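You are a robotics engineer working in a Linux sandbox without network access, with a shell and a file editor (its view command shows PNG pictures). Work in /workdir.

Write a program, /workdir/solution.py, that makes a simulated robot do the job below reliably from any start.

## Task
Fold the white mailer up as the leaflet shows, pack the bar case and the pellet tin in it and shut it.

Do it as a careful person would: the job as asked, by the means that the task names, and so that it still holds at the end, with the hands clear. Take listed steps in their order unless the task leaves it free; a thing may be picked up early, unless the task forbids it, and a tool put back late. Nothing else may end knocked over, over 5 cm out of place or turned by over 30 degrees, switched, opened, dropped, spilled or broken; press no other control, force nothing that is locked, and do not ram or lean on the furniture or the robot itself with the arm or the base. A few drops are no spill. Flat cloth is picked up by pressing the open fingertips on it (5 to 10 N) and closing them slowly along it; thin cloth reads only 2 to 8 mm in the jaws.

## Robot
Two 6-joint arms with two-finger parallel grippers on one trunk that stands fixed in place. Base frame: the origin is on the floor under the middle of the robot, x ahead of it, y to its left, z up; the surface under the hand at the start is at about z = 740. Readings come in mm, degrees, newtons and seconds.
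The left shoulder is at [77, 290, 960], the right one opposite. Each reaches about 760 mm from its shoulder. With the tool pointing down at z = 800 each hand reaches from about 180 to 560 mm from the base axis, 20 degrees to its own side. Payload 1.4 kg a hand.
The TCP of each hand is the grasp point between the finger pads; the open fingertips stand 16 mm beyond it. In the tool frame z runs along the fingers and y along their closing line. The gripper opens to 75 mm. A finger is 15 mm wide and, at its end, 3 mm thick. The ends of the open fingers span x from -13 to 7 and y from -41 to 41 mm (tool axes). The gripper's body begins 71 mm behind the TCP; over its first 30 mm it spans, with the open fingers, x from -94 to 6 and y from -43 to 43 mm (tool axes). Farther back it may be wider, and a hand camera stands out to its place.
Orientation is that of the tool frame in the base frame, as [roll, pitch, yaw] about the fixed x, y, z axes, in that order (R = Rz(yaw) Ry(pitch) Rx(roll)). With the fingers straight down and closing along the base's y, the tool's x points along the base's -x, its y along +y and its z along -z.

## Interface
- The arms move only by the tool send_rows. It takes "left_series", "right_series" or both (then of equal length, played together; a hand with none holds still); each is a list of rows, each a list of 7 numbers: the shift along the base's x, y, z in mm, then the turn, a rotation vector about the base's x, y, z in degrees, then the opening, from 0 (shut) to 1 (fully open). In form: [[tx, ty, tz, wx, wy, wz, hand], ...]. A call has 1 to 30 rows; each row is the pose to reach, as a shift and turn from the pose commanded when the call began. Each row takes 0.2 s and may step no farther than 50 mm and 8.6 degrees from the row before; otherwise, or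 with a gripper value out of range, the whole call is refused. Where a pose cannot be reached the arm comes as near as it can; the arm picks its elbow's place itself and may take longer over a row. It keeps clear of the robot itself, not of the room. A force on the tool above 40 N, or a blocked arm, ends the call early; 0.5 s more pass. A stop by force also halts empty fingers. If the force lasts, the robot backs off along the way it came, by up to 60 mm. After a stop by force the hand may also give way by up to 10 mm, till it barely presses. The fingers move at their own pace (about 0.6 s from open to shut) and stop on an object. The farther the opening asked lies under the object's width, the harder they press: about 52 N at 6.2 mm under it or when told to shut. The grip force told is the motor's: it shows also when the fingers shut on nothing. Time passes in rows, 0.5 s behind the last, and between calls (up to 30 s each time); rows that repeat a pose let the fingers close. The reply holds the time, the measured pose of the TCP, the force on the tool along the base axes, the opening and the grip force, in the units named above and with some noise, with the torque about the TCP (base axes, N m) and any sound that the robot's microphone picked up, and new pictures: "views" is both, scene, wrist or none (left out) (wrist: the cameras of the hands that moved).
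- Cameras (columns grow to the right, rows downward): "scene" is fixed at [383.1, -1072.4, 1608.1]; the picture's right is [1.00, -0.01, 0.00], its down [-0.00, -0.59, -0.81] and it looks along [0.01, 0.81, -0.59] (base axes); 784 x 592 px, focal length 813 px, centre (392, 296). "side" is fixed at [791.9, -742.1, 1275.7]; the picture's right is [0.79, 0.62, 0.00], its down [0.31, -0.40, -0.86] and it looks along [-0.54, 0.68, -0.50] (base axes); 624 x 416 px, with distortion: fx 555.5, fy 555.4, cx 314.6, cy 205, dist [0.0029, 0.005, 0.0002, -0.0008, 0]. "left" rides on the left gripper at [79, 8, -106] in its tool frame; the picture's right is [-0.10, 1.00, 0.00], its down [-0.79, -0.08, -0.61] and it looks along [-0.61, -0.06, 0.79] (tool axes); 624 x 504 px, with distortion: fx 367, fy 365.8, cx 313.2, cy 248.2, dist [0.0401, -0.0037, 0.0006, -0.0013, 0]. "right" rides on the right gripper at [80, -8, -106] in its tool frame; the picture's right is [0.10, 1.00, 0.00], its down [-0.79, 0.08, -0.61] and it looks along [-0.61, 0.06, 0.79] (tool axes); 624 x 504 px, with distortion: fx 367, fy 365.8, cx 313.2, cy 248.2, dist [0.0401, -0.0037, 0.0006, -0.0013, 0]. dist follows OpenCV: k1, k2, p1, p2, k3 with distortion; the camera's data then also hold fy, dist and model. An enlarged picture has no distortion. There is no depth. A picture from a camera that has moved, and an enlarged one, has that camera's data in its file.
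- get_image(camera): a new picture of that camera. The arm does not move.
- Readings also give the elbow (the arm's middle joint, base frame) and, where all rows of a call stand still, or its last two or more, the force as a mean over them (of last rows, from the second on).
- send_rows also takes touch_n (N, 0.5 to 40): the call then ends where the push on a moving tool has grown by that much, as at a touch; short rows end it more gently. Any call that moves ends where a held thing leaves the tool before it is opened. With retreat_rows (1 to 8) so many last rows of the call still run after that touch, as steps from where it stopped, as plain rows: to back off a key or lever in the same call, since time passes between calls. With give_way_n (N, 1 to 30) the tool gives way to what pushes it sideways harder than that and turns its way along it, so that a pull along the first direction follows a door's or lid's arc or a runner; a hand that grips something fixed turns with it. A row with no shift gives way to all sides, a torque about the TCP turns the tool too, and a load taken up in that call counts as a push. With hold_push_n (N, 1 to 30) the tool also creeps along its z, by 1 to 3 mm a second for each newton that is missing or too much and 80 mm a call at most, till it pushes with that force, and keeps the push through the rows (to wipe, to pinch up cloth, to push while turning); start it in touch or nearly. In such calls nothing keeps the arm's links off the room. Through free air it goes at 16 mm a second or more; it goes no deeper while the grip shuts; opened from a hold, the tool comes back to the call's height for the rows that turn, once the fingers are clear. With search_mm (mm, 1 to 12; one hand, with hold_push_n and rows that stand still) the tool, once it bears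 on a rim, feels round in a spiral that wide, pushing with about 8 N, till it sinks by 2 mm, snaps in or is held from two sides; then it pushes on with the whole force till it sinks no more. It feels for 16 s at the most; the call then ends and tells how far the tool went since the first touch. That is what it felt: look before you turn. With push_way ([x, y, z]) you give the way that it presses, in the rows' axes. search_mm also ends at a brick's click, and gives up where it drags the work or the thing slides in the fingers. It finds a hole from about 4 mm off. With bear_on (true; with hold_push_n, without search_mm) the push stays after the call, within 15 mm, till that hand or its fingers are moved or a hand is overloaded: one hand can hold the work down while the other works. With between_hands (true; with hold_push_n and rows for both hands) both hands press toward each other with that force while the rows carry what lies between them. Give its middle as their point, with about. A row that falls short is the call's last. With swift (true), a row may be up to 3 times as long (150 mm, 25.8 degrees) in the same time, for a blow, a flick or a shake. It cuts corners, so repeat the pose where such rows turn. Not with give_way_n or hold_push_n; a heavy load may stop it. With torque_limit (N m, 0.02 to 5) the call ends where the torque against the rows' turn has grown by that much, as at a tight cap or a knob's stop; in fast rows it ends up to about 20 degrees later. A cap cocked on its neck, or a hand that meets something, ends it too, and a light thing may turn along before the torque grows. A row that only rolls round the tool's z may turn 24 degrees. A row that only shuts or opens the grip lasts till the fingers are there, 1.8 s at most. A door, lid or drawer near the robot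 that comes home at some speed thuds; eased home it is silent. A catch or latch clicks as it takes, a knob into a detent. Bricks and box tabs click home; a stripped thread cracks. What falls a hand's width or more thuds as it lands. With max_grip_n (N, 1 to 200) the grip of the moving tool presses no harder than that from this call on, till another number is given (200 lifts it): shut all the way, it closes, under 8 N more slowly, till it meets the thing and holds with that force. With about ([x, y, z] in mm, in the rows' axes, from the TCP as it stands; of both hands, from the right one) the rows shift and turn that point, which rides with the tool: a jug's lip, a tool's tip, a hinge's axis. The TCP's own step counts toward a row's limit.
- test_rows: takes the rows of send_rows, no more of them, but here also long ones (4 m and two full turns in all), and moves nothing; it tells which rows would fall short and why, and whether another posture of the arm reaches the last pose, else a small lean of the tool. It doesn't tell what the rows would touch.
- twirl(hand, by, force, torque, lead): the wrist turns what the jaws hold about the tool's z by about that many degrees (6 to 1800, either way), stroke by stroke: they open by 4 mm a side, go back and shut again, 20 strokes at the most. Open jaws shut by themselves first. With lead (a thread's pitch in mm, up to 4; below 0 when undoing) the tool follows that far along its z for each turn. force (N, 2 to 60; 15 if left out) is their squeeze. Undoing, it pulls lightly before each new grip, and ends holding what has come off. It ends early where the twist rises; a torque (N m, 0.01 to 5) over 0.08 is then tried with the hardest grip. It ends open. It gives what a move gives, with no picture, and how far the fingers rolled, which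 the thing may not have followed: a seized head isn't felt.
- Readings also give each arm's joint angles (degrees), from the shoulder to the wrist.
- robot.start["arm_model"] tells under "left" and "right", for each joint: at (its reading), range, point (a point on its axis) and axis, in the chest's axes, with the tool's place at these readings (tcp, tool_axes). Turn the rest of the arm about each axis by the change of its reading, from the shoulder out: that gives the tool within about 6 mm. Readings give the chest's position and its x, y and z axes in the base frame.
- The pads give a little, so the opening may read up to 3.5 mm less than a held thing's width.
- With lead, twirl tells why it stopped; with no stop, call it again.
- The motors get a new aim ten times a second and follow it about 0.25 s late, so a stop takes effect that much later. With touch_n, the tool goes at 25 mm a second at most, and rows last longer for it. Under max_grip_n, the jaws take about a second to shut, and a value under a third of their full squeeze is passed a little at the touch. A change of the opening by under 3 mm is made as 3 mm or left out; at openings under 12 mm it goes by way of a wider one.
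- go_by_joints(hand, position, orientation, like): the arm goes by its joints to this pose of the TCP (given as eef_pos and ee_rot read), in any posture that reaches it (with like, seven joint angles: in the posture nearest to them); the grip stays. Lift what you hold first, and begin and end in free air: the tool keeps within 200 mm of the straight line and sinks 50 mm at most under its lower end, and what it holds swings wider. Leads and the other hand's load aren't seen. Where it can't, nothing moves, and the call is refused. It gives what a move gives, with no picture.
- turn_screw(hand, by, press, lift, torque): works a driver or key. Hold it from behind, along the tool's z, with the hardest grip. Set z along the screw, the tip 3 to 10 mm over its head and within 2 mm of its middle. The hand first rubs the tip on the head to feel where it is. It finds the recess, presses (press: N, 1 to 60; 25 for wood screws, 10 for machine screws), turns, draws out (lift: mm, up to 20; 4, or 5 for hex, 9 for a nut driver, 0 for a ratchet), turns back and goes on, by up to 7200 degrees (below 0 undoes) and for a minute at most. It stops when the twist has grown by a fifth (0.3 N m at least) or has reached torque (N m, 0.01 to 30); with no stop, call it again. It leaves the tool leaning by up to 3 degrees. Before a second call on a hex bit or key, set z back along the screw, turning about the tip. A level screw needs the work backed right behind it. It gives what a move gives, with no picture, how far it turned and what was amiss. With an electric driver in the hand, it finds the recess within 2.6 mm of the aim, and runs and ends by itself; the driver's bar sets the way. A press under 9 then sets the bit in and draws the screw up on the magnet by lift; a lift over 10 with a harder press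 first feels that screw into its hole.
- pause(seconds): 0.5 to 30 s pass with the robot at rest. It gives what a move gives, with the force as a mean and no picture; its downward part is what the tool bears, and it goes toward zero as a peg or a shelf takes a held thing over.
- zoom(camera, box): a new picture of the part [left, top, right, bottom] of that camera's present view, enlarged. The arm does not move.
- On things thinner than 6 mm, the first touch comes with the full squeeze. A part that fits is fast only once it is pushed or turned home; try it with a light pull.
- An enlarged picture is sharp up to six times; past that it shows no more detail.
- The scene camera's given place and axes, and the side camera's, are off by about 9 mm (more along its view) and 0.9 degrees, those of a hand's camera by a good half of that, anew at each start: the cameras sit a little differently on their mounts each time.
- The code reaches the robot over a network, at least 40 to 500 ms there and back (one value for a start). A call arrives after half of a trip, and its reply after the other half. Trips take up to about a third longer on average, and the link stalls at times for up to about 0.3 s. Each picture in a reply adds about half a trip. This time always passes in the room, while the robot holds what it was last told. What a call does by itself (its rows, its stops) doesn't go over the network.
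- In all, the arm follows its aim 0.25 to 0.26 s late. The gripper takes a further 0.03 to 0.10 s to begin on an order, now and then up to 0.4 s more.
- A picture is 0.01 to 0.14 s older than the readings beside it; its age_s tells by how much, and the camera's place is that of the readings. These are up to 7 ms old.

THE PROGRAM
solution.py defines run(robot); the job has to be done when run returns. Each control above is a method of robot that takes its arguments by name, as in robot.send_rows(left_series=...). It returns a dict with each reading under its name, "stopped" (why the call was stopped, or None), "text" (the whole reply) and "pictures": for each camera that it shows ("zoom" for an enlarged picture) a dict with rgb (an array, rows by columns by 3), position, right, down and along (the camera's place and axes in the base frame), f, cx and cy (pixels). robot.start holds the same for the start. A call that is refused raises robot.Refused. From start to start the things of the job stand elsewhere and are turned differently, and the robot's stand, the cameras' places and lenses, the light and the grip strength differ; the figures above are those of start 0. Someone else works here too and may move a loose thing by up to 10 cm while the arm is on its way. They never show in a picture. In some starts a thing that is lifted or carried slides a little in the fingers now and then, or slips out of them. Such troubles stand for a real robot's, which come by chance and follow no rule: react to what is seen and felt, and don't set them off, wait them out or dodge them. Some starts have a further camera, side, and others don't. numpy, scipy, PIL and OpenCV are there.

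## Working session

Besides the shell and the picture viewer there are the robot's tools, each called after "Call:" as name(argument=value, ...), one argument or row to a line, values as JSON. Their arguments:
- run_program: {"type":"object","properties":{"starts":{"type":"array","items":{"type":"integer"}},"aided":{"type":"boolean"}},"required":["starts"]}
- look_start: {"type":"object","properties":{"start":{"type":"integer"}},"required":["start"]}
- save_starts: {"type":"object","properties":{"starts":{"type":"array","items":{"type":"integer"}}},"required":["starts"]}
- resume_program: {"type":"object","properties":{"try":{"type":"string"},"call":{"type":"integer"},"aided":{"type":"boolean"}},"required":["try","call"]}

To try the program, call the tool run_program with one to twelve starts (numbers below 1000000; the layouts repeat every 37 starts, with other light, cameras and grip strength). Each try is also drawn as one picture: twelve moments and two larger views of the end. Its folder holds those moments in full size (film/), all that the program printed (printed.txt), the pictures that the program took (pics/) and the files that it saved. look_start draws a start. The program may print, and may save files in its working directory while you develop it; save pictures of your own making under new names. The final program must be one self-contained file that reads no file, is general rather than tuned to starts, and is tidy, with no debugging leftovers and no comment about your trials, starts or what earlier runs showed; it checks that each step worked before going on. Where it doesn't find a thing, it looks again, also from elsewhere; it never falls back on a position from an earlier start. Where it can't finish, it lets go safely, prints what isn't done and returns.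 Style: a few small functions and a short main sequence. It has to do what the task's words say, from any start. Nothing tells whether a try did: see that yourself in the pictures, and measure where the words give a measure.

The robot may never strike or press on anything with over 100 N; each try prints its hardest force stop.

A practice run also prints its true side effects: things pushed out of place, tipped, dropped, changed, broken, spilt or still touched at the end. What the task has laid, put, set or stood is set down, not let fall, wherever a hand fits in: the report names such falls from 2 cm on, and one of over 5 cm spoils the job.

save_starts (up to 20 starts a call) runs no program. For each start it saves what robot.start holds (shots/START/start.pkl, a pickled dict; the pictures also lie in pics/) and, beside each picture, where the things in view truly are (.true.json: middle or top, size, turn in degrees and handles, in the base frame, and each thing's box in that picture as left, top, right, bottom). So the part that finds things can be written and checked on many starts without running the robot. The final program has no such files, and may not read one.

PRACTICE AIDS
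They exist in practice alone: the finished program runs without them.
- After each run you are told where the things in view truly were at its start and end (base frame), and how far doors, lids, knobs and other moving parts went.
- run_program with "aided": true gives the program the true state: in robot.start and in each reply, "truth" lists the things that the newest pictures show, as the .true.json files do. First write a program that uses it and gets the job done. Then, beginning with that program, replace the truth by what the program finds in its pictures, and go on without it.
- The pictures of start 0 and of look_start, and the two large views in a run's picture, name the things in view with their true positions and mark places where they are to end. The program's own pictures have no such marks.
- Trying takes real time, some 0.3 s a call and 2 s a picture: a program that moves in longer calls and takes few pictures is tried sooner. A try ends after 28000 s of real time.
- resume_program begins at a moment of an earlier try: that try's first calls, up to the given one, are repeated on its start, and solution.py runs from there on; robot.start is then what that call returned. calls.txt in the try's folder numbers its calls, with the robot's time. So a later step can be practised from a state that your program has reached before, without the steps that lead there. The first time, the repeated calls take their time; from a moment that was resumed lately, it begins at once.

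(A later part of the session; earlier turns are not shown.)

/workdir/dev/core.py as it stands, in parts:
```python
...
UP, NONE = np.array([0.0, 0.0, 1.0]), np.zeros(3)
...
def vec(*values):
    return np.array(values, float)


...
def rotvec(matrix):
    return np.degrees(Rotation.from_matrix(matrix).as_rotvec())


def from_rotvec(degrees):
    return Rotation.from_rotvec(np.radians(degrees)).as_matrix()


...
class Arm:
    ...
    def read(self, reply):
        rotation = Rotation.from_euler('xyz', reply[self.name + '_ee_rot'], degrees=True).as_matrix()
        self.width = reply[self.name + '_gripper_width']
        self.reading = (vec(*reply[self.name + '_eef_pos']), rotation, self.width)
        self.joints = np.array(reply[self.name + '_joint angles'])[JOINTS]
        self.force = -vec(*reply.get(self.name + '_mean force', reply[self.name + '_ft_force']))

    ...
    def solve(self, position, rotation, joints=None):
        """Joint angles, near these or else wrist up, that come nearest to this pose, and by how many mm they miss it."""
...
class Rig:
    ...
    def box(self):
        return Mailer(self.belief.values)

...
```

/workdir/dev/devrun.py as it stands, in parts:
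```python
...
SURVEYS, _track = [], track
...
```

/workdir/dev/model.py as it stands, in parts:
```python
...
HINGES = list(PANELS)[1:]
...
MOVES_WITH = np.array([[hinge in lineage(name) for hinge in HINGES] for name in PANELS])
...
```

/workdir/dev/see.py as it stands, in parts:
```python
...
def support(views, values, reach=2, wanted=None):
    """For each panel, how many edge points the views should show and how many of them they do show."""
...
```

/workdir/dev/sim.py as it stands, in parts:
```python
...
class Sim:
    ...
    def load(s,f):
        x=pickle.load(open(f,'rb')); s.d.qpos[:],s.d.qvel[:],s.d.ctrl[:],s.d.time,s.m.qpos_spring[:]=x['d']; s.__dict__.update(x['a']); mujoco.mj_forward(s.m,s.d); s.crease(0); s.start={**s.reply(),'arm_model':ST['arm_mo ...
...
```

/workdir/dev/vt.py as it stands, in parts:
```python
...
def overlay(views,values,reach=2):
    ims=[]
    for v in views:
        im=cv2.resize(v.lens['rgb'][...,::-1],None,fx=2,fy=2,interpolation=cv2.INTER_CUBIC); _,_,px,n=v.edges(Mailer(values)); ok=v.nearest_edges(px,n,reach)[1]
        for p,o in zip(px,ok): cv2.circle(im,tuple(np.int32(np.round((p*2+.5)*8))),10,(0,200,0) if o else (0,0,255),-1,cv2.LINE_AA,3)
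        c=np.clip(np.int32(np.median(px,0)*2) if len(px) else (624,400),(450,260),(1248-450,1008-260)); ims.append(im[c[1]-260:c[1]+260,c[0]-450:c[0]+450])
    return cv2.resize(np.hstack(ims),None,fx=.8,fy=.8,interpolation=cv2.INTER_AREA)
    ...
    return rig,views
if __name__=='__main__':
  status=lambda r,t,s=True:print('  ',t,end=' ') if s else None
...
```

```bash
cd /workdir/dev; cat > ce2.py <<'E'
import sys,glob,pickle
exec(''.join(open(f).read() for f in('core.py',)))
np.set_printoptions(precision=1,suppress=True,linewidth=200)
f,hand,a,b=sys.argv[1:5]; log,states=pickle.load(open(f'../runs/{f}/log.pkl','rb'))[:2]
s=pickle.loads(states[int(a)]); p,R,_=[x for x in s['arms'] if x['name']==hand][0]['command']
for name,k,r,n in log:
    if int(a)<n<=int(b) and name=='send_rows' and hand+'_series' in k:
        row=np.array(k[hand+'_series'][-1]); p=p+row[:3]; R=from_rotvec(row[3:6])@R
        Rr=Rotation.from_euler('xyz',r[hand+'_ee_rot'],degrees=True).as_matrix()
        extra=[l[:150] for l in r['text'].split('\n') if not re.match(r'(left|right)_|chest|clock',l)]
        print(n,len(k[hand+'_series']),p,vec(*r[hand+'_eef_pos'])-p,rotvec(Rr@R.T),vec(*r[hand+'_ft_force']).round(),r[hand+'_gripper_width'],k.get('max_grip_n',''),extra)
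E
grep == ../runs/043_start166/status.txt | tr '\n' ' '; echo; python3 ce2.py 043_start166 right 133 161
```

```text
== 16 do(rig,0) == 30 do(rig,1) == 44 do(rig,2) == 55 do(rig,3) == 79 do(rig,4) == 100 do(rig,5) == 109 do(rig,6) == 121 do(rig,7) == 133 do(rig,8) == 161 do(rig,9) == 182 do(rig,10) == 200 do(rig,11) == 208 do(rig,12) == 226 do(rig,13) == 236 do(rig,14) == 266 do(rig,15) == 302 do(rig,16) == 334 do(rig,17) 
134 14 [ 335.  -262.   810.2] [ 1.2 -0.5  0.7] [-0.6 -0.5  0.4] [-0. -0.  1.] 0.0  ["left joints allow a turn about the tool's z of: [70.0, -170.0]", "right joints allow a turn about the tool's z of: [150.0, -90.0]"]
135 4 [ 338.9 -263.3  760.9] [-2.5  0.1  1.3] [-0.2  0.4  0.2] [-1.  0.  2.] 0.0  ["left joints allow a turn about the tool's z of: [70.0, -170.0]", "right joints allow a turn about the tool's z of: [150.0, -90.0]"]
138 3 [ 335.  -215.9  762.8] [ 1.8 -6.4 -4.2] [-1.  -0.7 -0.3] [ 0. -3. -0.] 0.0  ["right joints allow a turn about the tool's z of: [140.0, -100.0]"]
140 8 [ 337.6 -273.2  779.9] [-0.5 -0.3  0.9] [-0.1 -0.3  0.2] [-1.  1.  1.] 0.0  ["right joints allow a turn about the tool's z of: [160.0, -80.0]"]
141 12 [ 477.8 -268.3  840. ] [-1.6 -1.7  0.4] [-0.2 -0.4  0.2] [-1. -0. -0.] 0.0  ["right joints allow a turn about the tool's z of: [50.0, -180.0]"]
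142 8 [ 406.  -107.2  867.8] [ 3.  -2.3 -0.9] [-0.  -0.5 -0.4] [ 3. -1. -2.] 0.0  ["right joints allow a turn about the tool's z of: [20.0, -230.0]"]
143 6 [ 448.9 -120.8  857.2] [-2.4  0.8  0.4] [-0.2  0.2  0.2] [-2.  0.  1.] 0.0  ["right joints allow a turn about the tool's z of: [20.0, -220.0]"]
144 4 [ 461.6 -271.5  849.6] [-1.   2.1  2.4] [ 0.2  0.1 -0. ] [-2.  1.  0.] 0.0  ["right joints allow a turn about the tool's z of: [50.0, -180.0]"]
145 12 [ 336.2 -261.5  782.3] [-2.1 -0.2 -1.6] [ 0.   0.8 -0.1] [-1.  1.  0.] 0.0  ["right joints allow a turn about the tool's z of: [150.0, -90.0]"]
146 3 [ 334.6 -207.4  768.4] [-0.9 -2.3 -3. ] [-0.3  0.  -0.1] [ 0. -1.  0.] 0.0  ["right joints allow a turn about the tool's z of: [140.0, -100.0]"]
147 9 [ 324.6 -102.1  865.5] [ 0.1 -3.4 -3.4] [-0.6  0.3 -0.3] [-1. -1. -1.] 0.0  ["right joints allow a turn about the tool's z of: [100.0, -150.0]"]
148 5 [ 333.1 -104.4  812.4] [ 4.5  6.5 12.3] [ 2.  -1.4  0.4] [-0. -0.  3.] 55.1  ["right joints allow a turn about the tool's z of: [100.0, -140.0]"]
149 10 [328.3 -74.8 783.6] [4.  2.2 7.7] [ 0.9 -1.3  0.3] [-2. -1.  4.] 30.7  ["right joints allow a turn about the tool's z of: [80.0, -50.0]"]
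150 3 [327.9 -92.5 770.8] [ 5.2 13.5  6.8] [ 2.7 -1.4  0.3] [-1.  1.  1.] 24.7  ["right joints allow a turn about the tool's z of: [80.0, -60.0]"]
151 6 [327.9 -92.5 770.8] [4.2 6.6 6.6] [ 1.6 -0.8  0.6] [0. 1. 3.] 8.6 200 ["right joints allow a turn about the tool's z of: [80.0, -60.0]"]
152 3 [327.9 -92.5 770.8] [3.9 7.  6.6] [ 1.5 -0.9  0.6] [-0.  0.  2.] 9.1 14 ["right joints allow a turn about the tool's z of: [80.0, -60.0]"]
153 6 [ 272.9 -129.4  733. ] [55.6 41.3 41.1] [  8.1 -11.8   0.1] [ 0.  1. 19.] 9.1  ["right hand out of reach, approached as far as the arm can: row 4 (row 4: the arm would meet the robot's body; short by 12.0 mm and 2.0 degrees)", "right joints allow a turn about the tool's z of: [80.0, -50.0]", 'heard: click, click']
154 5 [332.7 -89.4 767.1] [ 6.4  6.6 10.8] [ 1.4 -1.7  0.1] [-0. -1.  0.] 22.1  ["right joints allow a turn about the tool's z of: [80.0, -60.0]"]
155 1 [332.7 -89.4 767.1] [ 8.7  8.1 11.4] [ 1.8 -2.2  0.3] [0. 0. 0.] 45.0  ["right joints allow a turn about the tool's z of: [80.0, -60.0]"]
156 6 [ 331.7 -146.9  889.7] [9.1 8.7 5.9] [ 1.  -2.2  0. ] [ 1.  0. -0.] 45.0  ["right joints allow a turn about the tool's z of: [90.0, -150.0]"]
159 12 [ 374.3 -144.6 1008.9] [7.  6.9 5.6] [ 1.7  0.9 -0.2] [ 1. -0.  1.] 74.9  ["left joints allow a turn about the tool's z of: [50.0, -190.0]", "right joints allow a turn about the tool's z of: [190.0, -50.0]"]
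```

```bash
cd /workdir/dev; cat > ce3.py <<'E'
import sys,glob,pickle
exec(''.join(open(f).read() for f in('core.py',)))
np.set_printoptions(precision=1,suppress=True,linewidth=200,floatmode='fixed')
f,hand,a,b=sys.argv[1:5]; log,states=pickle.load(open(f'../runs/{f}/log.pkl','rb'))[:2]
arm=Arm(hand,log[0][2])
s=pickle.loads(states[int(a)]); p,R,_=[x for x in s['arms'] if x['name']==hand][0]['command']
for name,k,r,n in log:
    if int(a)<n<=int(b) and name=='send_rows' and hand+'_series' in k:
        row=np.array(k[hand+'_series'][-1]); p=p+row[:3]; R=from_rotvec(row[3:6])@R; arm.read(r)
        extra=[l[:90] for l in r['text'].split('\n') if not re.match(r'(left|right)(_| joints)|chest|clock',l)]
        print(n,len(k[hand+'_series']),arm.reading[0]-p,rotvec(arm.reading[1]@R.T),arm.joints-arm.solve(p,R,arm.joints)[0],arm.force.round().astype(int),f'{row[6]*75:.0f}/{arm.width:.0f}',*extra)
E
python3 ce3.py 043_start166 right 133 266 | sed -n '9,75p' | cut -c1-150
```

```text
145 12 [-2.1 -0.2 -1.6] [ 0.0  0.8 -0.1] [-0.2  0.4  0.1  0.2  0.2  0.1] [ 1 -1  0] 0/0
146 3 [-0.9 -2.3 -3.0] [-0.3  0.0 -0.1] [-0.4  0.4  0.1 -0.1  0.4 -0.3] [0 1 0] 0/0
147 9 [ 0.1 -3.4 -3.4] [-0.6  0.3 -0.3] [-0.5  0.4  0.2  0.2  0.2 -0.4] [1 1 1] 0/0
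148 5 [ 4.5  6.5 12.3] [ 2.0 -1.4  0.4] [ 0.3 -1.4 -0.4 -0.8 -1.5  1.0] [ 0  0 -3] 55/55
149 10 [4.0 2.2 7.7] [ 0.9 -1.3  0.3] [-0.1 -1.4  0.2 -0.4 -0.0 -0.4] [ 2  1 -4] 32/31
150 3 [ 5.2 13.5  6.8] [ 2.7 -1.4  0.3] [ 0.6 -0.8 -0.5 -1.4 -1.1  0.6] [ 1 -1 -1] 25/25
151 6 [4.2 6.6 6.6] [ 1.6 -0.8  0.6] [-0.0 -0.9 -0.4 -0.5 -0.9 -0.4] [ 0  0 -3] 0/9
152 3 [3.9 7.0 6.6] [ 1.5 -0.9  0.6] [ 0.2 -0.9 -0.4 -0.5 -0.8 -0.2] [ 0  0 -2] 0/9
153 6 [55.6 41.3 41.1] [  8.1 -11.8   0.1] [ 0.1 -6.2 -3.5 -4.7  0.9 -0.2] [  0  -1 -19] 0/9 right hand out of reach, approached as far as the arm can
154 5 [ 6.4  6.6 10.8] [ 1.4 -1.7  0.1] [ 0.1 -1.6 -0.4 -0.2 -0.1 -0.1] [1 0 0] 22/22
155 1 [ 8.7  8.1 11.4] [ 1.8 -2.2  0.3] [ 0.1 -1.6 -0.4 -0.9 -0.1 -0.2] [ 0  0 -1] 45/45
156 6 [9.1 8.7 5.9] [ 1.0 -2.2  0.0] [ 0.7  0.1 -1.1 -1.3  0.4  0.6] [-1  0  0] 45/45
159 12 [7.0 6.9 5.6] [ 1.7  0.9 -0.2] [-0.5  2.5 -4.6  2.1 -2.0 -0.1] [-1  0 -1] 75/75
162 14 [8.6 4.8 5.2] [1.4 1.0 0.3] [-1.4  1.4 -2.7  1.5 -2.3 -1.1] [0 0 0] 50/51
163 4 [9.3 7.0 8.6] [2.1 0.8 0.2] [-1.4  0.2 -2.6  1.8 -2.5 -0.9] [ 0  2 -1] 50/51
164 6 [7.8 5.6 5.7] [1.9 1.1 0.2] [-1.4  0.6 -2.3  1.4 -2.6 -0.8] [0 0 0] 0/3
165 4 [5.5 2.3 0.9] [1.0 2.1 0.0] [-1.5  1.6 -2.4  1.9 -2.6 -0.8] [1 0 1] 0/3
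167 9 [32.6 32.9 30.0] [ 7.8 -3.7  0.1] [-1.6 -2.4 -4.5 -0.9 -3.2 -0.9] [  0   0 -14] 0/3
178 5 [6.6 3.8 5.6] [1.5 1.4 0.0] [-1.5  0.4 -2.3  2.1 -2.5 -0.8] [0 0 0] 30/30
179 6 [9.3 9.3 5.5] [1.8 0.9 0.3] [-0.8  2.3 -3.2  0.8 -2.3 -0.4] [-1  0  0] 30/30
180 12 [6.8 6.7 5.0] [2.1 1.3 0.0] [-0.9  2.4 -4.3  2.0 -2.5 -0.5] [1 1 1] 75/75
183 13 [8.8 5.8 6.0] [ 0.7 -1.6 -0.3] [ 0.8  0.0 -1.5 -0.2 -1.0  1.1] [-1  0  0] 75/75
198 13 [8.1 4.7 3.2] [ 2.0  1.4 -0.5] [-1.2  2.6 -3.9  1.8 -2.5 -0.2] [-1  1  1] 75/75
201 13 [8.6 5.7 6.4] [ 1.0 -1.9 -0.2] [ 0.6 -0.1 -1.4 -0.2 -1.3  0.8] [0 0 0] 75/75
206 13 [7.3 5.7 5.3] [ 2.1  1.3 -0.7] [-1.0  2.6 -4.5  2.1 -2.4  0.2] [-1  1 -1] 75/75
209 13 [8.5 6.7 6.5] [ 0.8 -1.6 -0.2] [ 0.8 -0.0 -1.6 -0.0 -1.1  1.1] [0 0 0] 75/75
210 5 [7.2 6.5 6.2] [ 0.3 -2.1 -0.1] [ 0.8 -1.0 -0.2 -0.5 -1.3  1.0] [0 0 1] 75/75
213 4 [10.5  5.6  8.9] [ 0.1 -2.5  0.2] [ 1.1 -1.4 -0.1 -0.6 -1.0  1.2] [-1  1  0] 75/75
215 4 [5.6 7.3 6.4] [ 0.3 -1.8 -0.0] [ 0.8 -1.6  1.1 -0.9 -0.9  1.2] [ 0  0 -1] 75/75
216 7 [7.6 5.9 6.9] [ 0.1 -2.2  0.1] [ 0.8 -1.5  0.9 -1.2 -0.9  1.1] [0 0 0] 0/51
217 3 [5.1 7.5 1.9] [ 0.4 -1.6  0.1] [ 0.8 -0.9  1.2 -1.6 -0.9  1.1] [0 0 0] 0/51
218 8 [8.0 5.8 4.4] [ 1.3 -1.2  0.1] [-0.0 -0.1 -0.9 -0.4 -0.8  0.1] [ 0 -1  0] 0/51
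219 10 [7.9 4.4 6.6] [ 1.4 -1.8 -0.0] [-0.3 -0.8 -0.3 -1.2  0.3 -0.3] [1 1 0] 0/51
220 10 [5.1 4.4 5.9] [ 0.8 -1.4 -0.1] [ 0.1 -0.6 -0.4 -0.4  0.6  0.1] [2 1 0] 0/51
221 3 [10.3  9.6 14.3] [ 1.6 -2.2 -0.1] [ 0.1 -1.4 -1.4  0.1  0.6  0.0] [ 1  1 -6] 0/51
222 5 [6.9 5.7 6.7] [ 1.1 -1.6 -0.1] [-0.0 -0.7 -0.6 -0.8  0.5 -0.1] [-1 -1  0] 66/66
223 6 [8.3 6.8 4.8] [ 0.9 -1.9 -0.3] [ 0.1  0.2 -1.2 -0.9  0.6  0.4] [-1 -2  0] 66/66
224 13 [7.7 5.5 3.3] [ 1.2  1.3 -0.1] [-0.7  2.9 -4.4  2.1 -1.7 -0.3] [ 1 -1  0] 75/75
227 9 [6.1 5.7 6.2] [1.4 1.0 0.7] [ 0.4  3.2 -5.9  5.2 -1.4 -1.7] [0 0 1] 65/66
229 6 [8.8 4.7 3.7] [2.0 0.9 0.3] [-0.1  2.4 -3.7  0.9 -2.2  0.7] [-2  1 -1] 30/30
230 6 [7.2 4.1 5.3] [1.8 1.1 0.2] [-0.1  2.1 -3.5  1.3 -2.0  0.6] [0 0 0] 0/2
231 15 [3.5 6.0 8.8] [0.9 2.2 3.1] [-0.5 -0.9 -3.5  5.8 -4.0  0.6] [ 2  1 -2] 0/2
232 8 [7.0 7.9 4.3] [0.9 1.0 2.2] [ 0.6  1.6 -4.2  4.0 -1.9 -0.6] [-1 -1  1] 40/40
233 7 [7.0 7.0 5.2] [0.3 0.5 2.0] [ 0.8  3.0 -5.3  6.1 -0.8 -3.5] [3 0 0] 40/40
234 11 [8.6 6.1 6.0] [2.3 0.9 0.3] [-1.1  2.4 -4.4  1.9 -2.6 -1.0] [1 0 0] 75/75
237 8 [7.2 5.2 6.7] [1.3 0.9 0.5] [ 0.4  3.0 -5.8  4.8 -1.3 -1.2] [ 2  0 -1] 60/60
239 6 [8.7 3.7 3.2] [1.6 1.4 0.2] [-0.2  3.0 -4.9  3.9 -1.7 -1.1] [-2  0  0] 30/30
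240 6 [4.8 4.2 4.8] [1.7 1.6 0.3] [-0.1  2.4 -4.1  4.1 -1.8 -1.1] [0 0 0] 0/2
241 16 [7.3 3.3 8.8] [ 1.0 -2.0  0.9] [-0.4 -0.6 -0.1 -1.9 -0.4 -1.5] [ 2  2 -2] 0/2
242 12 [10.1  6.7  6.1] [ 1.8 -0.6  0.1] [ 0.2  1.5 -1.7 -1.7 -1.3  1.4] [-1  0  1] 45/46
243 21 [6.8 6.7 6.6] [-2.1 -1.0 -0.4] [ 1.3 -1.8 -0.5 -1.6  1.3  3.5] [ 2  0 -1] 20/20
244 14 [14.8  0.3  3.8] [-2.8 -1.4 -1.5] [ 0.1 -0.4 -2.5  0.1  3.0  2.6] [-3  1  0] 28/28
245 6 [12.1  2.7  5.5] [-2.3 -1.2 -1.2] [ 0.4 -0.8 -2.0 -0.2  2.4  2.8] [-1  0  0] 0/0
247 8 [6.3 6.8 4.3] [-1.7  0.1 -0.6] [ 1.2 -0.5 -1.6 -0.5  1.2  3.4] [-1  0  1] 75/75 the left forearm leant on something, up to 10 N
249 25 [7.7 6.0 3.4] [ 1.8  1.5 -0.5] [-0.9  2.9 -4.4  2.0 -2.4 -0.1] [2 1 2] 75/75
252 9 [8.4 5.9 4.5] [ 1.6 -0.2  0.7] [-0.1  2.1 -1.7 -1.4 -1.6  0.9] [ 1 -1  0] 60/60
254 6 [7.3 4.6 5.9] [ 2.0 -0.4  0.7] [-0.6  1.0 -1.4 -1.1 -2.2  0.7] [0 0 0] 30/30
255 6 [7.5 4.7 6.0] [ 1.8 -0.5  0.7] [-0.6  1.1 -1.5 -1.1 -2.0  0.5] [0 0 0] 0/2
256 11 [14.8  8.3 21.7] [ 3.4 -3.6  1.3] [-1.3 -1.6 -0.5 -3.7 -1.8 -1.9] [ 2  8 -5] 0/6
257 12 [10.1  7.1  5.6] [ 1.8 -0.3  0.5] [ 0.1  2.2 -2.0 -1.7 -1.5  1.4] [ 0 -1  0] 45/46
258 21 [6.7 6.1 5.7] [-2.2 -1.1 -0.3] [ 1.3 -1.8 -0.3 -1.8  1.6  3.3] [ 1  0 -1] 20/20
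259 13 [ 26.5 -14.7  -2.3] [-4.8 -2.5 -4.5] [-1.7 -0.7 -1.9 -1.2  5.6  2.8] [-3  8  0] 28/28
260 6 [13.7  2.1  6.0] [-2.3 -1.5 -1.8] [ 0.4 -0.9 -1.8 -0.2  3.0  2.7] [-1  2  0] 0/0
262 8 [6.8 6.9 3.6] [-1.4  0.2 -1.0] [ 1.3 -0.6 -1.0 -1.1  1.2  3.7] [ 0 -1  0] 75/75 the left forearm leant on something, up to 4 N
264 25 [8.7 5.5 3.3] [ 1.9  1.7 -0.5] [-1.2  3.1 -4.6  2.1 -2.5 -0.3] [-1  0  0] 75/75
```

```bash
cd /workdir/dev; cat > ce4.py <<'E'
import sys,glob,pickle
exec(''.join(open(f).read() for f in('core.py',)))
np.set_printoptions(precision=0,suppress=True,linewidth=200,floatmode='fixed')
I=lambda v:','.join(f'{x:.0f}' for x in v)
for f in sorted(sum((glob.glob(f'../runs/{g}*/log.pkl') for g in sys.argv[1:]),[])):
    log,states=pickle.load(open(f,'rb'))[:2]; cps=sorted(states)
    for hand in 'left','right':
        arm=Arm(hand,log[0][2]); p,R,w=arm.command; seq=[]
        for name,k,r,n in log[1:]:
            if name!='send_rows': continue
            arm.read(r)
            if hand+'_series' in k:
                row=np.array(k[hand+'_series'][-1]); p=p+row[:3]; R=from_rotvec(row[3:6])@R; w0,w=w,row[6]*75
                seq.append([n,arm.reading[0]-p,np.linalg.norm(arm.force),w0,w,arm.width,bool(r['stopped']),len(k[hand+'_series']),[l[:60] for l in r['text'].split('\n') if 'out of reach' in l and hand in l]])
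            if r['stopped']: p,R,_=arm.reading; seq.append([n,NONE,99,0,0,0,True,0,[]])
            if n in states or n+2 in states:
                s=pickle.loads(states[n if n in states else n+2]); p,R,_=[x for x in s['arms'] if x['name']==hand][0]['command']
        free=[s for s in seq if s[2]<3.5]; last=-99
        for i in range(4,len(free)-4):
            a,b=(np.median([s[1] for s in part],0) for part in (free[max(0,i-5):i],free[i:i+5]))
            if np.linalg.norm(a-b)>7 and np.linalg.norm(free[i][1]-a)>np.linalg.norm(free[i][1]-b) and i>last+5:
                last=i; step=sum(c<free[i][0] for c in cps)
                print(f[8:20],hand[0],'step',step,'+',free[i][0]-([0]+cps)[step],'jump',I(b-a),'|',*[f'{s[0]}:{I(s[1])} F{s[2]:.0f} w{s[3]:.0f}>{s[4]:.0f}/{s[5]:.0f}'+' STOP'*s[6]+' OOR'*bool(s[8])+';' for s in seq if free[i-1][0]<=s[0]<=free[i][0]][-4:])
E
python3 ce4.py 036 038 043 | cut -c1-220
```

```text
036_start10/ l step 1 + 13 jump 25,-2,-1 | 28:-1,-1,1 F0 w0>75/75; 29:29,407,-260 F1 w75>75/75;
036_start10/ l step 3 + 8 jump -18,3,-3 | 51:-5,-3,-1 F2 w0>0/0; 52:2,-1,-3 F2 w0>0/0;
036_start10/ l step 10 + 10 jump 4,-4,6 | 166:1,1,-3 F1 w0>0/0; 167:8,-5,12 F4 w0>55/55; 168:8,2,9 F4 w55>32/31; 169:8,-11,8 F2 w32>25/25;
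036_start10/ l step 17 + 4 jump 8,2,-2 | 277:4,0,-3 F3 w0>0/0; 278:9,-1,-1 F3 w0>0/0;
036_start10/ r step 9 + 17 jump 5,10,7 | 145:-0,-4,-2 F2 w0>0/0; 146:6,8,12 F4 w0>55/55; 147:4,2,6 F4 w55>32/30; 148:6,15,6 F1 w32>25/25;
036_start13/ l step 1 + 13 jump 5,13,-1 | 28:-0,-0,2 F0 w0>75/74; 29:8,323,-259 F2 w75>75/74;
036_start13/ l step 10 + 9 jump 7,-2,6 | 166:-0,4,-2 F2 w0>0/0; 167:6,-5,12 F4 w0>55/55; 168:7,-0,8 F3 w55>32/32;
036_start13/ l step 17 + 4 jump 9,-1,2 | 266:-1,1,-2 F2 w0>0/0; 267:8,1,-0 F2 w0>0/0;
036_start13/ r step 2 + 13 jump 6,-5,-1 | 42:-2,-0,2 F2 w0>75/75; 43:4,-325,-259 F2 w75>75/75;
036_start21/ l step 10 + 9 jump 7,-5,7 | 167:-1,4,-2 F1 w0>0/0; 168:6,-4,11 F4 w0>55/55; 169:6,-3,7 F2 w55>32/33;
036_start21/ l step 13 + 11 jump -7,5,-5 | 207:7,-5,6 F1 w75>75/75; 216:0,0,0 F99 w0>0/0 STOP; 217:-1,1,0 F1 w75>75/75;
036_start21/ l step 17 + 6 jump 22,0,2 | 285:10,3,-2 F1 w0>0/0; 286:16,3,-1 F3 w0>0/0;
036_start21/ r step 2 + 9 jump -7,1,-3 | 38:2,-1,0 F1 w75>0/51; 39:-2,1,-3 F2 w0>0/51;
036_start21/ r step 3 + 7 jump 6,15,-5 | 48:1,-23,9 F5 w0>0/0; 49:1,-17,8 F7 w0>0/0; 50:4,-14,9 F5 w0>0/0; 51:1,2,3 F3 w0>0/0;
036_start21/ r step 9 + 15 jump 5,6,9 | 146:-0,-5,-1 F2 w0>0/0; 147:4,6,13 F3 w0>55/55;
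036_start21/ r step 13 + 10 jump -4,-3,-5 | 215:3,4,0 F2 w0>0/51; 216:23,-34,3 F1 w0>0/15 STOP; 216:0,0,0 F99 w0>0/0 STOP;
036_start28/ l step 1 + 13 jump 11,9,-2 | 26:1,-2,1 F2 w0>0/42; 27:4,0,8 F5 w0>0/42; 28:-3,-12,5 F6 w0>75/75; 29:18,175,-260 F1 w75>75/75;
036_start28/ l step 10 + 9 jump 7,-4,7 | 167:-1,3,-3 F2 w0>0/0; 168:7,-7,13 F4 w0>55/55; 169:16,7,11 F1 w55>32/31 STOP; 169:0,0,0 F99 w0>0/0 STOP;
036_start28/ l step 10 + 22 jump -5,3,-5 | 181:2,-2,3 F1 w22>45/45; 182:2,-2,-2 F1 w45>45/45;
036_start28/ l step 17 + 4 jump 11,1,-0 | 271:-1,-2,-0 F1 w75>0/0; 273:-2,0,-5 F4 w0>0/0; 274:7,2,-2 F0 w0>0/0;
036_start28/ r step 2 + 13 jump 3,-15,1 | 42:-1,1,0 F1 w0>75/75; 43:17,-480,-256 F2 w75>75/75;
036_start29/ l step 1 + 9 jump -1,0,-7 | 24:0,-1,1 F1 w75>0/43; 25:-3,-1,-6 F2 w0>0/43;
036_start29/ l step 3 + 7 jump -0,-10,-2 | 50:1,4,1 F1 w0>0/0; 51:2,-6,0 F2 w0>0/0 OOR;
036_start29/ l step 10 + 8 jump 7,-3,9 | 165:1,-3,-4 F1 w0>0/0; 166:8,-13,13 F3 w0>55/55;
036_start29/ l step 17 + 4 jump 11,-1,3 | 265:1,-5,-5 F2 w0>0/0; 266:9,-5,-2 F1 w0>0/0;
036_start29/ r step 9 + 17 jump 2,5,6 | 144:1,-4,-2 F2 w0>0/0; 145:5,6,11 F5 w0>55/55; 146:6,6,8 F4 w55>32/30; 147:9,16,8 F2 w32>25/25;
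036_start31/ l step 3 + 7 jump -13,1,-6 | 50:11,-4,4 F3 w0>0/0; 51:-2,-1,-2 F1 w0>0/0;
036_start31/ l step 10 + 9 jump 8,-6,8 | 166:-1,3,-3 F1 w0>0/0; 167:7,-6,12 F4 w0>55/55; 168:5,-1,8 F3 w55>32/32;
036_start31/ l step 17 + 5 jump 11,-1,3 | 272:11,-4,4 F2 w0>0/0; 273:13,-4,4 F1 w0>0/0;
036_start31/ r step 9 + 17 jump 4,6,7 | 145:1,-3,-3 F0 w0>0/0; 146:6,8,13 F4 w0>55/55; 147:6,2,8 F4 w55>32/33; 148:7,14,7 F2 w32>25/25;
036_start34/ l step 1 + 13 jump -1,16,-2 | 26:-2,-1,-2 F1 w0>0/42; 27:3,2,6 F5 w0>0/42; 28:-12,-7,4 F5 w0>75/74; 29:-56,347,-266 F2 w75>75/75;
036_start34/ r step 17 + 4 jump -8,2,-1 | 286:-1,2,2 F2 w75>68/69; 288:-9,1,1 F3 w68>64/65;
036_start35/ r step 3 + 1 jump 5,3,6 | 44:-5,-291,-262 F1 w75>75/75; 45:0,2,3 F1 w75>0/0;
036_start36/ l step 1 + 17 jump 6,1,-8 | 32:0,1,2 F1 w75>0/43; 33:-3,-0,-6 F2 w0>0/43;
036_start36/ l step 3 + 7 jump -4,-11,-5 | 58:-8,12,1 F1 w0>0/0; 59:16,-7,4 F1 w0>0/0;
036_start36/ r step 2 + 13 jump 26,2,2 | 48:1,2,0 F1 w0>0/51; 49:4,-1,10 F5 w0>0/51; 50:2,2,7 F4 w0>75/75; 51:71,-344,-261 F3 w75>75/75;
036_start36/ r step 9 + 15 jump 5,8,10 | 154:-0,-3,-4 F2 w0>0/0; 155:5,7,15 F3 w0>55/55;
036_start6/l r step 2 + 13 jump -2,-15,-3 | 43:2,1,3 F0 w0>75/75; 44:-8,-191,-263 F2 w75>75/75;
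036_start6/l r step 3 + 8 jump 2,13,-4 | 52:-4,1,1 F3 w0>0/0; 53:1,1,-3 F2 w0>0/0;
036_start6/l r step 5 + 5 jump -2,1,7 | 84:1,-13,-5 F1 w0>0/0 STOP; 84:0,0,0 F99 w0>0/0 STOP; 85:1,3,2 F1 w0>20/20;
038_start115 l step 1 + 11 jump -1,-4,-6 | 26:-1,2,-2 F0 w75>0/43; 27:-2,2,-8 F2 w0>0/43;
038_start115 l step 3 + 18 jump 3,8,-4 | 63:-2,-8,2 F2 w0>0/0; 64:-2,-3,-1 F1 w0>0/0;
038_start115 l step 10 + 10 jump 7,-7,7 | 182:1,3,-2 F1 w0>0/0; 183:7,-6,11 F4 w0>55/55; 184:6,-4,7 F5 w55>32/32; 185:7,-15,7 F2 w32>25/25;
038_start115 l step 17 + 4 jump 8,-1,2 | 282:7,-2,-0 F2 w0>0/0; 283:13,-3,2 F3 w0>0/0;
038_start115 r step 3 + 1 jump 3,2,7 | 46:-57,-170,-261 F1 w75>75/75; 47:-1,1,3 F2 w75>0/0;
038_start115 r step 9 + 16 jump 6,6,7 | 161:1,-4,-3 F2 w0>0/0; 162:7,7,13 F4 w0>55/55; 163:6,5,9 F2 w55>32/32;
043_start148 l step 1 + 14 jump 7,5,0 | 29:-3,-2,-5 F2 w75>75/75; 30:45,326,-185 F2 w75>75/75;
043_start148 l step 10 + 8 jump 2,-1,7 | 170:1,4,-2 F2 w0>0/0; 171:8,-5,13 F3 w0>55/55;
043_start148 l step 15 + 28 jump -6,8,-5 | 255:39,-36,35 F17 w0>0/0; 259:0,0,0 F99 w0>0/0 STOP; 260:40,-37,36 F21 w0>0/1; 266:-5,3,-5 F2 w0>0/0;
043_start148 l step 17 + 4 jump 22,2,2 | 287:-2,7,-8 F3 w0>0/0; 288:6,6,-8 F2 w0>0/0;
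043_start148 r step 9 + 16 jump 3,3,6 | 149:-0,-5,-2 F3 w0>0/0; 150:4,5,14 F4 w0>55/56; 151:6,1,9 F3 w55>32/30;
043_start148 r step 16 + 12 jump -2,5,5 | 270:-1,-2,-2 F1 w75>0/0; 271:38,38,40 F19 w0>0/0; 281:1,5,3 F2 w0>0/0;
043_start151 l step 10 + 8 jump 8,-9,10 | 177:1,4,-1 F1 w0>0/0; 178:6,-6,11 F3 w0>55/55;
043_start151 l step 12 + 1 jump -9,7,-4 | 207:8,-9,3 F1 w54>75/75; 210:1,2,2 F1 w75>0/0;
043_start151 r step 2 + 9 jump -2,-0,-7 | 46:-1,-1,1 F1 w75>0/51; 47:-3,-1,-6 F1 w0>0/51;
043_start151 r step 3 + 7 jump 2,10,1 | 58:4,-10,6 F2 w0>0/0; 59:-1,2,1 F2 w0>0/0;
043_start164 l step 10 + 8 jump 2,-3,8 | 168:2,3,-3 F2 w0>0/0; 169:6,-6,13 F3 w0>55/55;
043_start164 l step 17 + 4 jump 9,1,4 | 268:-1,1,-4 F2 w0>0/0; 269:8,1,-1 F1 w0>0/0;
043_start164 r step 3 + 7 jump 8,2,-0 | 50:-7,-2,0 F2 w0>0/0; 51:-1,1,-0 F1 w0>0/0;
043_start164 r step 9 + 15 jump 7,6,8 | 147:0,-3,-2 F1 w0>0/0; 148:7,6,11 F3 w0>55/55;
043_start166 l step 10 + 10 jump 9,-10,7 | 168:2,3,-2 F1 w0>0/0; 169:5,-5,11 F4 w0>55/55; 170:6,-5,7 F4 w55>32/32; 171:7,-17,7 F3 w32>25/25;
043_start166 l step 12 + 1 jump -11,7,-3 | 198:11,-8,4 F2 w54>75/75; 201:1,1,2 F1 w75>0/0;
043_start166 l step 17 + 20 jump 19,2,1 | 320:1,-0,-3 F3 w0>0/0; 321:10,1,-1 F4 w0>0/0; 322:13,1,-1 F2 w0>0/0;
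043_start166 r step 5 + 3 jump 1,-7,-4 | 81:-1,-0,2 F1 w0>0/0; 82:2,-6,-3 F3 w0>0/0;
043_start166 r step 5 + 18 jump -2,7,0 | 96:-1,1,2 F0 w0>0/0; 97:-1,1,-4 F1 w0>0/0;
043_start166 r step 9 + 15 jump 6,7,8 | 147:0,-3,-3 F1 w0>0/0; 148:5,7,12 F3 w0>55/55;
043_start166 r step 17 + 1 jump -8,-5,-5 | 300:7,5,6 F1 w0>75/75; 303:2,-0,1 F1 w75>60/60;
043_start167 l step 1 + 9 jump -3,1,-8 | 24:1,-0,2 F1 w75>0/42; 25:-3,-1,-7 F1 w0>0/42;
043_start167 l step 10 + 9 jump 8,-3,6 | 169:1,5,-2 F2 w0>0/0; 170:7,-6,13 F4 w0>55/55; 171:7,5,6 F2 w55>32/32;
043_start167 l step 17 + 1 jump 6,-1,3 | 269:7,-2,2 F1 w75>75/74; 272:8,-4,7 F2 w75>0/0;
043_start167 r step 2 + 9 jump -6,-1,-5 | 38:-1,1,2 F1 w75>0/52; 39:-4,-0,-3 F2 w0>0/52;
043_start167 r step 17 + 4 jump -7,-1,1 | 273:1,3,3 F2 w75>68/69; 275:-6,2,4 F3 w68>64/63;
043_start171 l step 1 + 13 jump -0,18,0 | 28:0,-1,2 F1 w0>75/75; 29:-52,346,-261 F1 w75>75/75;
043_start171 l step 3 + 7 jump -4,-6,-2 | 50:3,5,2 F1 w0>0/0; 51:0,-1,-0 F1 w0>0/0;
043_start171 l step 17 + 4 jump 11,0,1 | 310:0,2,-5 F1 w0>0/0; 311:8,1,-2 F2 w0>0/0;
043_start171 r step 2 + 13 jump -1,-13,-2 | 42:-0,-0,3 F2 w0>75/75; 43:-62,-309,-259 F1 w75>75/75;
043_start172 l step 1 + 9 jump -1,1,-8 | 24:1,1,2 F1 w75>0/43; 25:-2,1,-6 F1 w0>0/43;
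043_start172 l step 10 + 9 jump 5,-3,6 | 168:2,4,-2 F2 w0>0/0; 169:7,-5,13 F4 w0>55/55; 170:8,-2,6 F1 w55>32/32 STOP; 170:0,0,0 F99 w0>0/0 STOP;
043_start172 l step 17 + 4 jump 11,-2,3 | 284:-1,2,-4 F3 w0>0/0; 285:7,2,-3 F1 w0>0/0;
043_start172 r step 9 + 16 jump 3,3,8 | 147:2,-3,-3 F2 w0>0/0; 148:6,5,13 F5 w0>55/56; 149:7,2,9 F3 w55>32/30;
043_start174 l step 3 + 1 jump 6,-2,5 | 30:-50,274,-261 F1 w75>75/75; 45:2,-1,2 F1 w75>0/0;
043_start174 l step 10 + 9 jump 7,-14,8 | 195:1,5,-5 F1 w0>0/0; 196:5,-3,13 F5 w0>55/55; 197:10,-2,12 F1 w55>32/33 STOP; 197:0,0,0 F99 w0>0/0 STOP;
043_start174 l step 10 + 16 jump 1,8,-8 | 203:8,-11,9 F3 w0>22/22; 204:4,-8,-3 F3 w22>22/22;
043_start174 l step 17 + 5 jump 13,2,1 | 364:12,3,3 F1 w0>0/0; 365:15,3,3 F1 w0>0/0;
043_start174 r step 9 + 16 jump 2,7,9 | 169:1,-3,-4 F1 w0>0/0; 170:4,5,13 F4 w0>55/55; 171:4,4,9 F3 w55>32/30;
043_start178 l step 1 + 9 jump -5,-0,-13 | 24:-0,-1,1 F1 w75>0/43; 25:-5,-1,-11 F2 w0>0/43;
043_start178 l step 3 + 5 jump 3,1,6 | 51:3,-2,11 F6 w0>0/0; 52:-7,16,7 F4 w0>0/0; 53:14,20,14 F5 w0>0/0; 54:13,18,13 F3 w0>0/0;
043_start178 l step 17 + 4 jump 8,1,1 | 290:-0,1,-4 F3 w0>0/0; 291:8,1,-3 F3 w0>0/0;
043_start178 r step 2 + 14 jump -2,-0,-7 | 43:1,-1,1 F1 w75>0/52; 44:-2,-1,-6 F1 w0>0/52;
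043_start180 l step 1 + 9 jump 1,-0,-13 | 24:1,1,2 F1 w75>0/43; 25:-4,-0,-11 F1 w0>0/43;
043_start180 l step 3 + 3 jump -0,3,10 | 45:-0,-0,-0 F1 w75>0/0; 46:2,-4,7 F4 w0>0/0 OOR; 47:-17,14,0 F3 w0>0/0;
043_start180 l step 10 + 8 jump 5,0,7 | 169:2,2,1 F1 w0>0/0; 170:5,-7,17 F3 w0>55/55;
043_start180 l step 17 + 6 jump 22,-3,4 | 286:8,-2,-2 F3 w0>0/0; 287:10,-2,-1 F4 w0>0/0; 288:16,-3,-0 F3 w0>0/0;
043_start180 r step 2 + 13 jump 11,-5,-0 | 42:-0,-0,5 F1 w0>75/75; 43:22,-316,-263 F1 w75>75/75;
043_start180 r step 3 + 7 jump -6,3,-3 | 50:3,-3,6 F2 w0>0/0; 51:-0,2,3 F3 w0>0/0;
043_start180 r step 9 + 15 jump 6,5,10 | 148:3,-3,2 F1 w0>0/0; 149:7,6,15 F3 w0>55/55;
```

```bash
cd /workdir/dev; cat > ce5.py <<'E'
import sys,glob,pickle,re,collections
C=collections.defaultdict(list); O=collections.Counter()
for f in sorted(sum((glob.glob(f'../runs/{g}*/log.pkl') for g in sys.argv[1:]),[])):
    log,states=pickle.load(open(f,'rb'))[:2]; cps=sorted(states)
    for name,k,r,n in log[1:]:
        if name!='send_rows': continue
        step=sum(c<n for c in cps); rows=len(k.get('left_series') or k['right_series'])
        for l in r['text'].split('\n'):
            if 'out of reach' in l:
                m=re.search(r'short by ([\d.]+) mm and ([\d.]+)',l); rs=re.search(r'can: rows? ([^(]*)',l)[1].strip()
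                C[step,l[0],re.search(r'\(row \d+: ([^;]*)',l)[1][:40]].append(f"{f.split('start')[1][:-8]}:{rs}/{rows}({float(m[1]):.0f})"); ex=l
            elif not re.match(r'(left|right)(_| joints)|chest|clock|heard',l): O[step,re.sub(r'[\d.]+','#',l)[:70]]+=1
for k,v in sorted(C.items()): print(k,len(v),*v[:9])
print(ex)
for k,v in sorted(O.items()): print(k,v)
E
python3 ce5.py 036 038 043 | cut -c1-260
```

```text
(3, 'l', "the arm would meet the robot's body") 2 29:1/1(6) 180:6/7(4)
(9, 'r', "the arm would meet the robot's body") 3 21:4/6(7) 115:4/6(6) 166:4/6(12)
(10, 'l', "the arm would meet the robot's body") 8 10:4/6(5) 21:4/6(10) 31:4/6(11) 115:4/6(9) 151:4/6(14) 166:4/6(16) 167:4/6(9) 174:4/6(9)
left hand out of reach, approached as far as the arm can: row 6 (row 6: the arm would meet the robot's body; short by 4.0 mm and 0.0 degrees)
(0, 'head pan, tilt: [-#, #]') 5
(1, 'head pan, tilt: [-#, #]') 10
(2, 'head pan, tilt: [-#, #]') 10
(3, 'head pan, tilt: [-#, #]') 9
(4, 'head pan, tilt: [-#, #]') 21
(5, 'head pan, tilt: [-#, #]') 15
(5, 'stopped in row # (left hand): the arm was blocked (hand on something o') 1
(5, 'stopped in row # (left hand): the force on the tool passed its limit a') 1
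(5, 'stops so far: #, the hardest at # N') 47
(5, 'the left forearm leant on something, up to # N') 1
(6, 'head pan, tilt: [-#, #]') 7
(7, 'head pan, tilt: [-#, #]') 10
(8, 'head pan, tilt: [-#, #]') 10
(9, 'head pan, tilt: [-#, #]') 26
(10, 'head pan, tilt: [-#, #]') 19
(10, 'stopped in row # (left hand): the held thing left the tool; the comman') 6
(11, 'head pan, tilt: [-#, #]') 21
(12, 'head pan, tilt: [-#, #]') 6
(13, 'head pan, tilt: [-#, #]') 13
(13, 'stopped in row # (right hand): the held thing left the tool; the comma') 2
(14, 'head pan, tilt: [-#, #]') 8
(15, 'head pan, tilt: [-#, #]') 12
(15, 'stopped in row # (left hand): the force on the tool passed its limit a') 1
(15, 'stops so far: #, the hardest at # N') 8
(15, 'the left forearm leant on something, up to # N') 10
(16, 'head pan, tilt: [-#, #]') 12
(16, 'stops so far: #, the hardest at # N') 12
(17, 'head pan, tilt: [-#, #]') 14
(17, 'stopped in row # (right hand): the held thing left the tool; the comma') 1
(17, 'stops so far: #, the hardest at # N') 14
```

```bash
cd /workdir/dev; export OMP_NUM_THREADS=1; cat > wv.py <<'E'
import sys
exec(open('vt.py').read().split("if __name__")[0])
status=lambda r,t,s=True:None
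ims=[]
for arg in sys.argv[1:]:
    name,call,hinge=arg.split(':'); hinge={'R':'right lid wing','L':'left lid wing'}[hinge]
    S=[S for S in pickle.load(open(f'../runs/{name}/log.pkl','rb'))[2] if S['n']==int(call)][0]
    rig,views=load(S); _track(rig,views,*S['args']); i=3+HINGES.index(hinge); v=rig.belief.values.copy()
    print(arg,'belief',v[i].round(),rig.box.folds['lid'].round(),'truth',S['truth'][hinge],S['truth']['lid'])
    for view in views:
        out=[]
        for v[i] in range(20,116,6):
            so,me=support([view],v,3,MOVES_WITH[:,i-3]).sum(1); out.append(f'{v[i]:.0f}:{me:.0f}/{so:.0f}')
        print(' ',view.arm.name,*out)
    ims.append(overlay(views,rig.belief.values))
cv2.imwrite('/workdir/pics/wv.png',np.vstack(ims))
E
python3 wv.py 043_start151:260:R 043_start166:266:R
```

```text
043_start151:260:R belief 102.0 -1.0 truth 43.1 -0.0
  left 20:0/0 26:0/0 32:0/0 38:0/0 44:0/0 50:0/0 56:0/0 62:0/0 68:0/0 74:0/0 80:21/21 86:23/23 92:23/23 98:23/23 104:23/23 110:23/23
  right 20:0/21 26:0/21 32:1/21 38:19/36 44:43/44 50:32/40 56:29/37 62:25/36 68:26/36 74:26/36 80:24/36 86:24/36 92:23/36 98:27/36 104:28/36 110:23/36
043_start166:266:R belief 101.0 5.0 truth 43.3 3.4
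  left 20:0/0 26:0/0 32:0/0 38:0/0 44:0/0 50:0/0 56:0/0 62:0/0 68:0/0 74:0/0 80:0/0 86:23/23 92:23/23 98:23/23 104:23/23 110:23/23
  right 20:0/21 26:0/21 32:13/32 38:27/40 44:36/37 50:32/37 56:32/37 62:28/37 68:26/36 74:24/36 80:26/36 86:25/36 92:23/36 98:23/36 104:24/36 110:24/36
```

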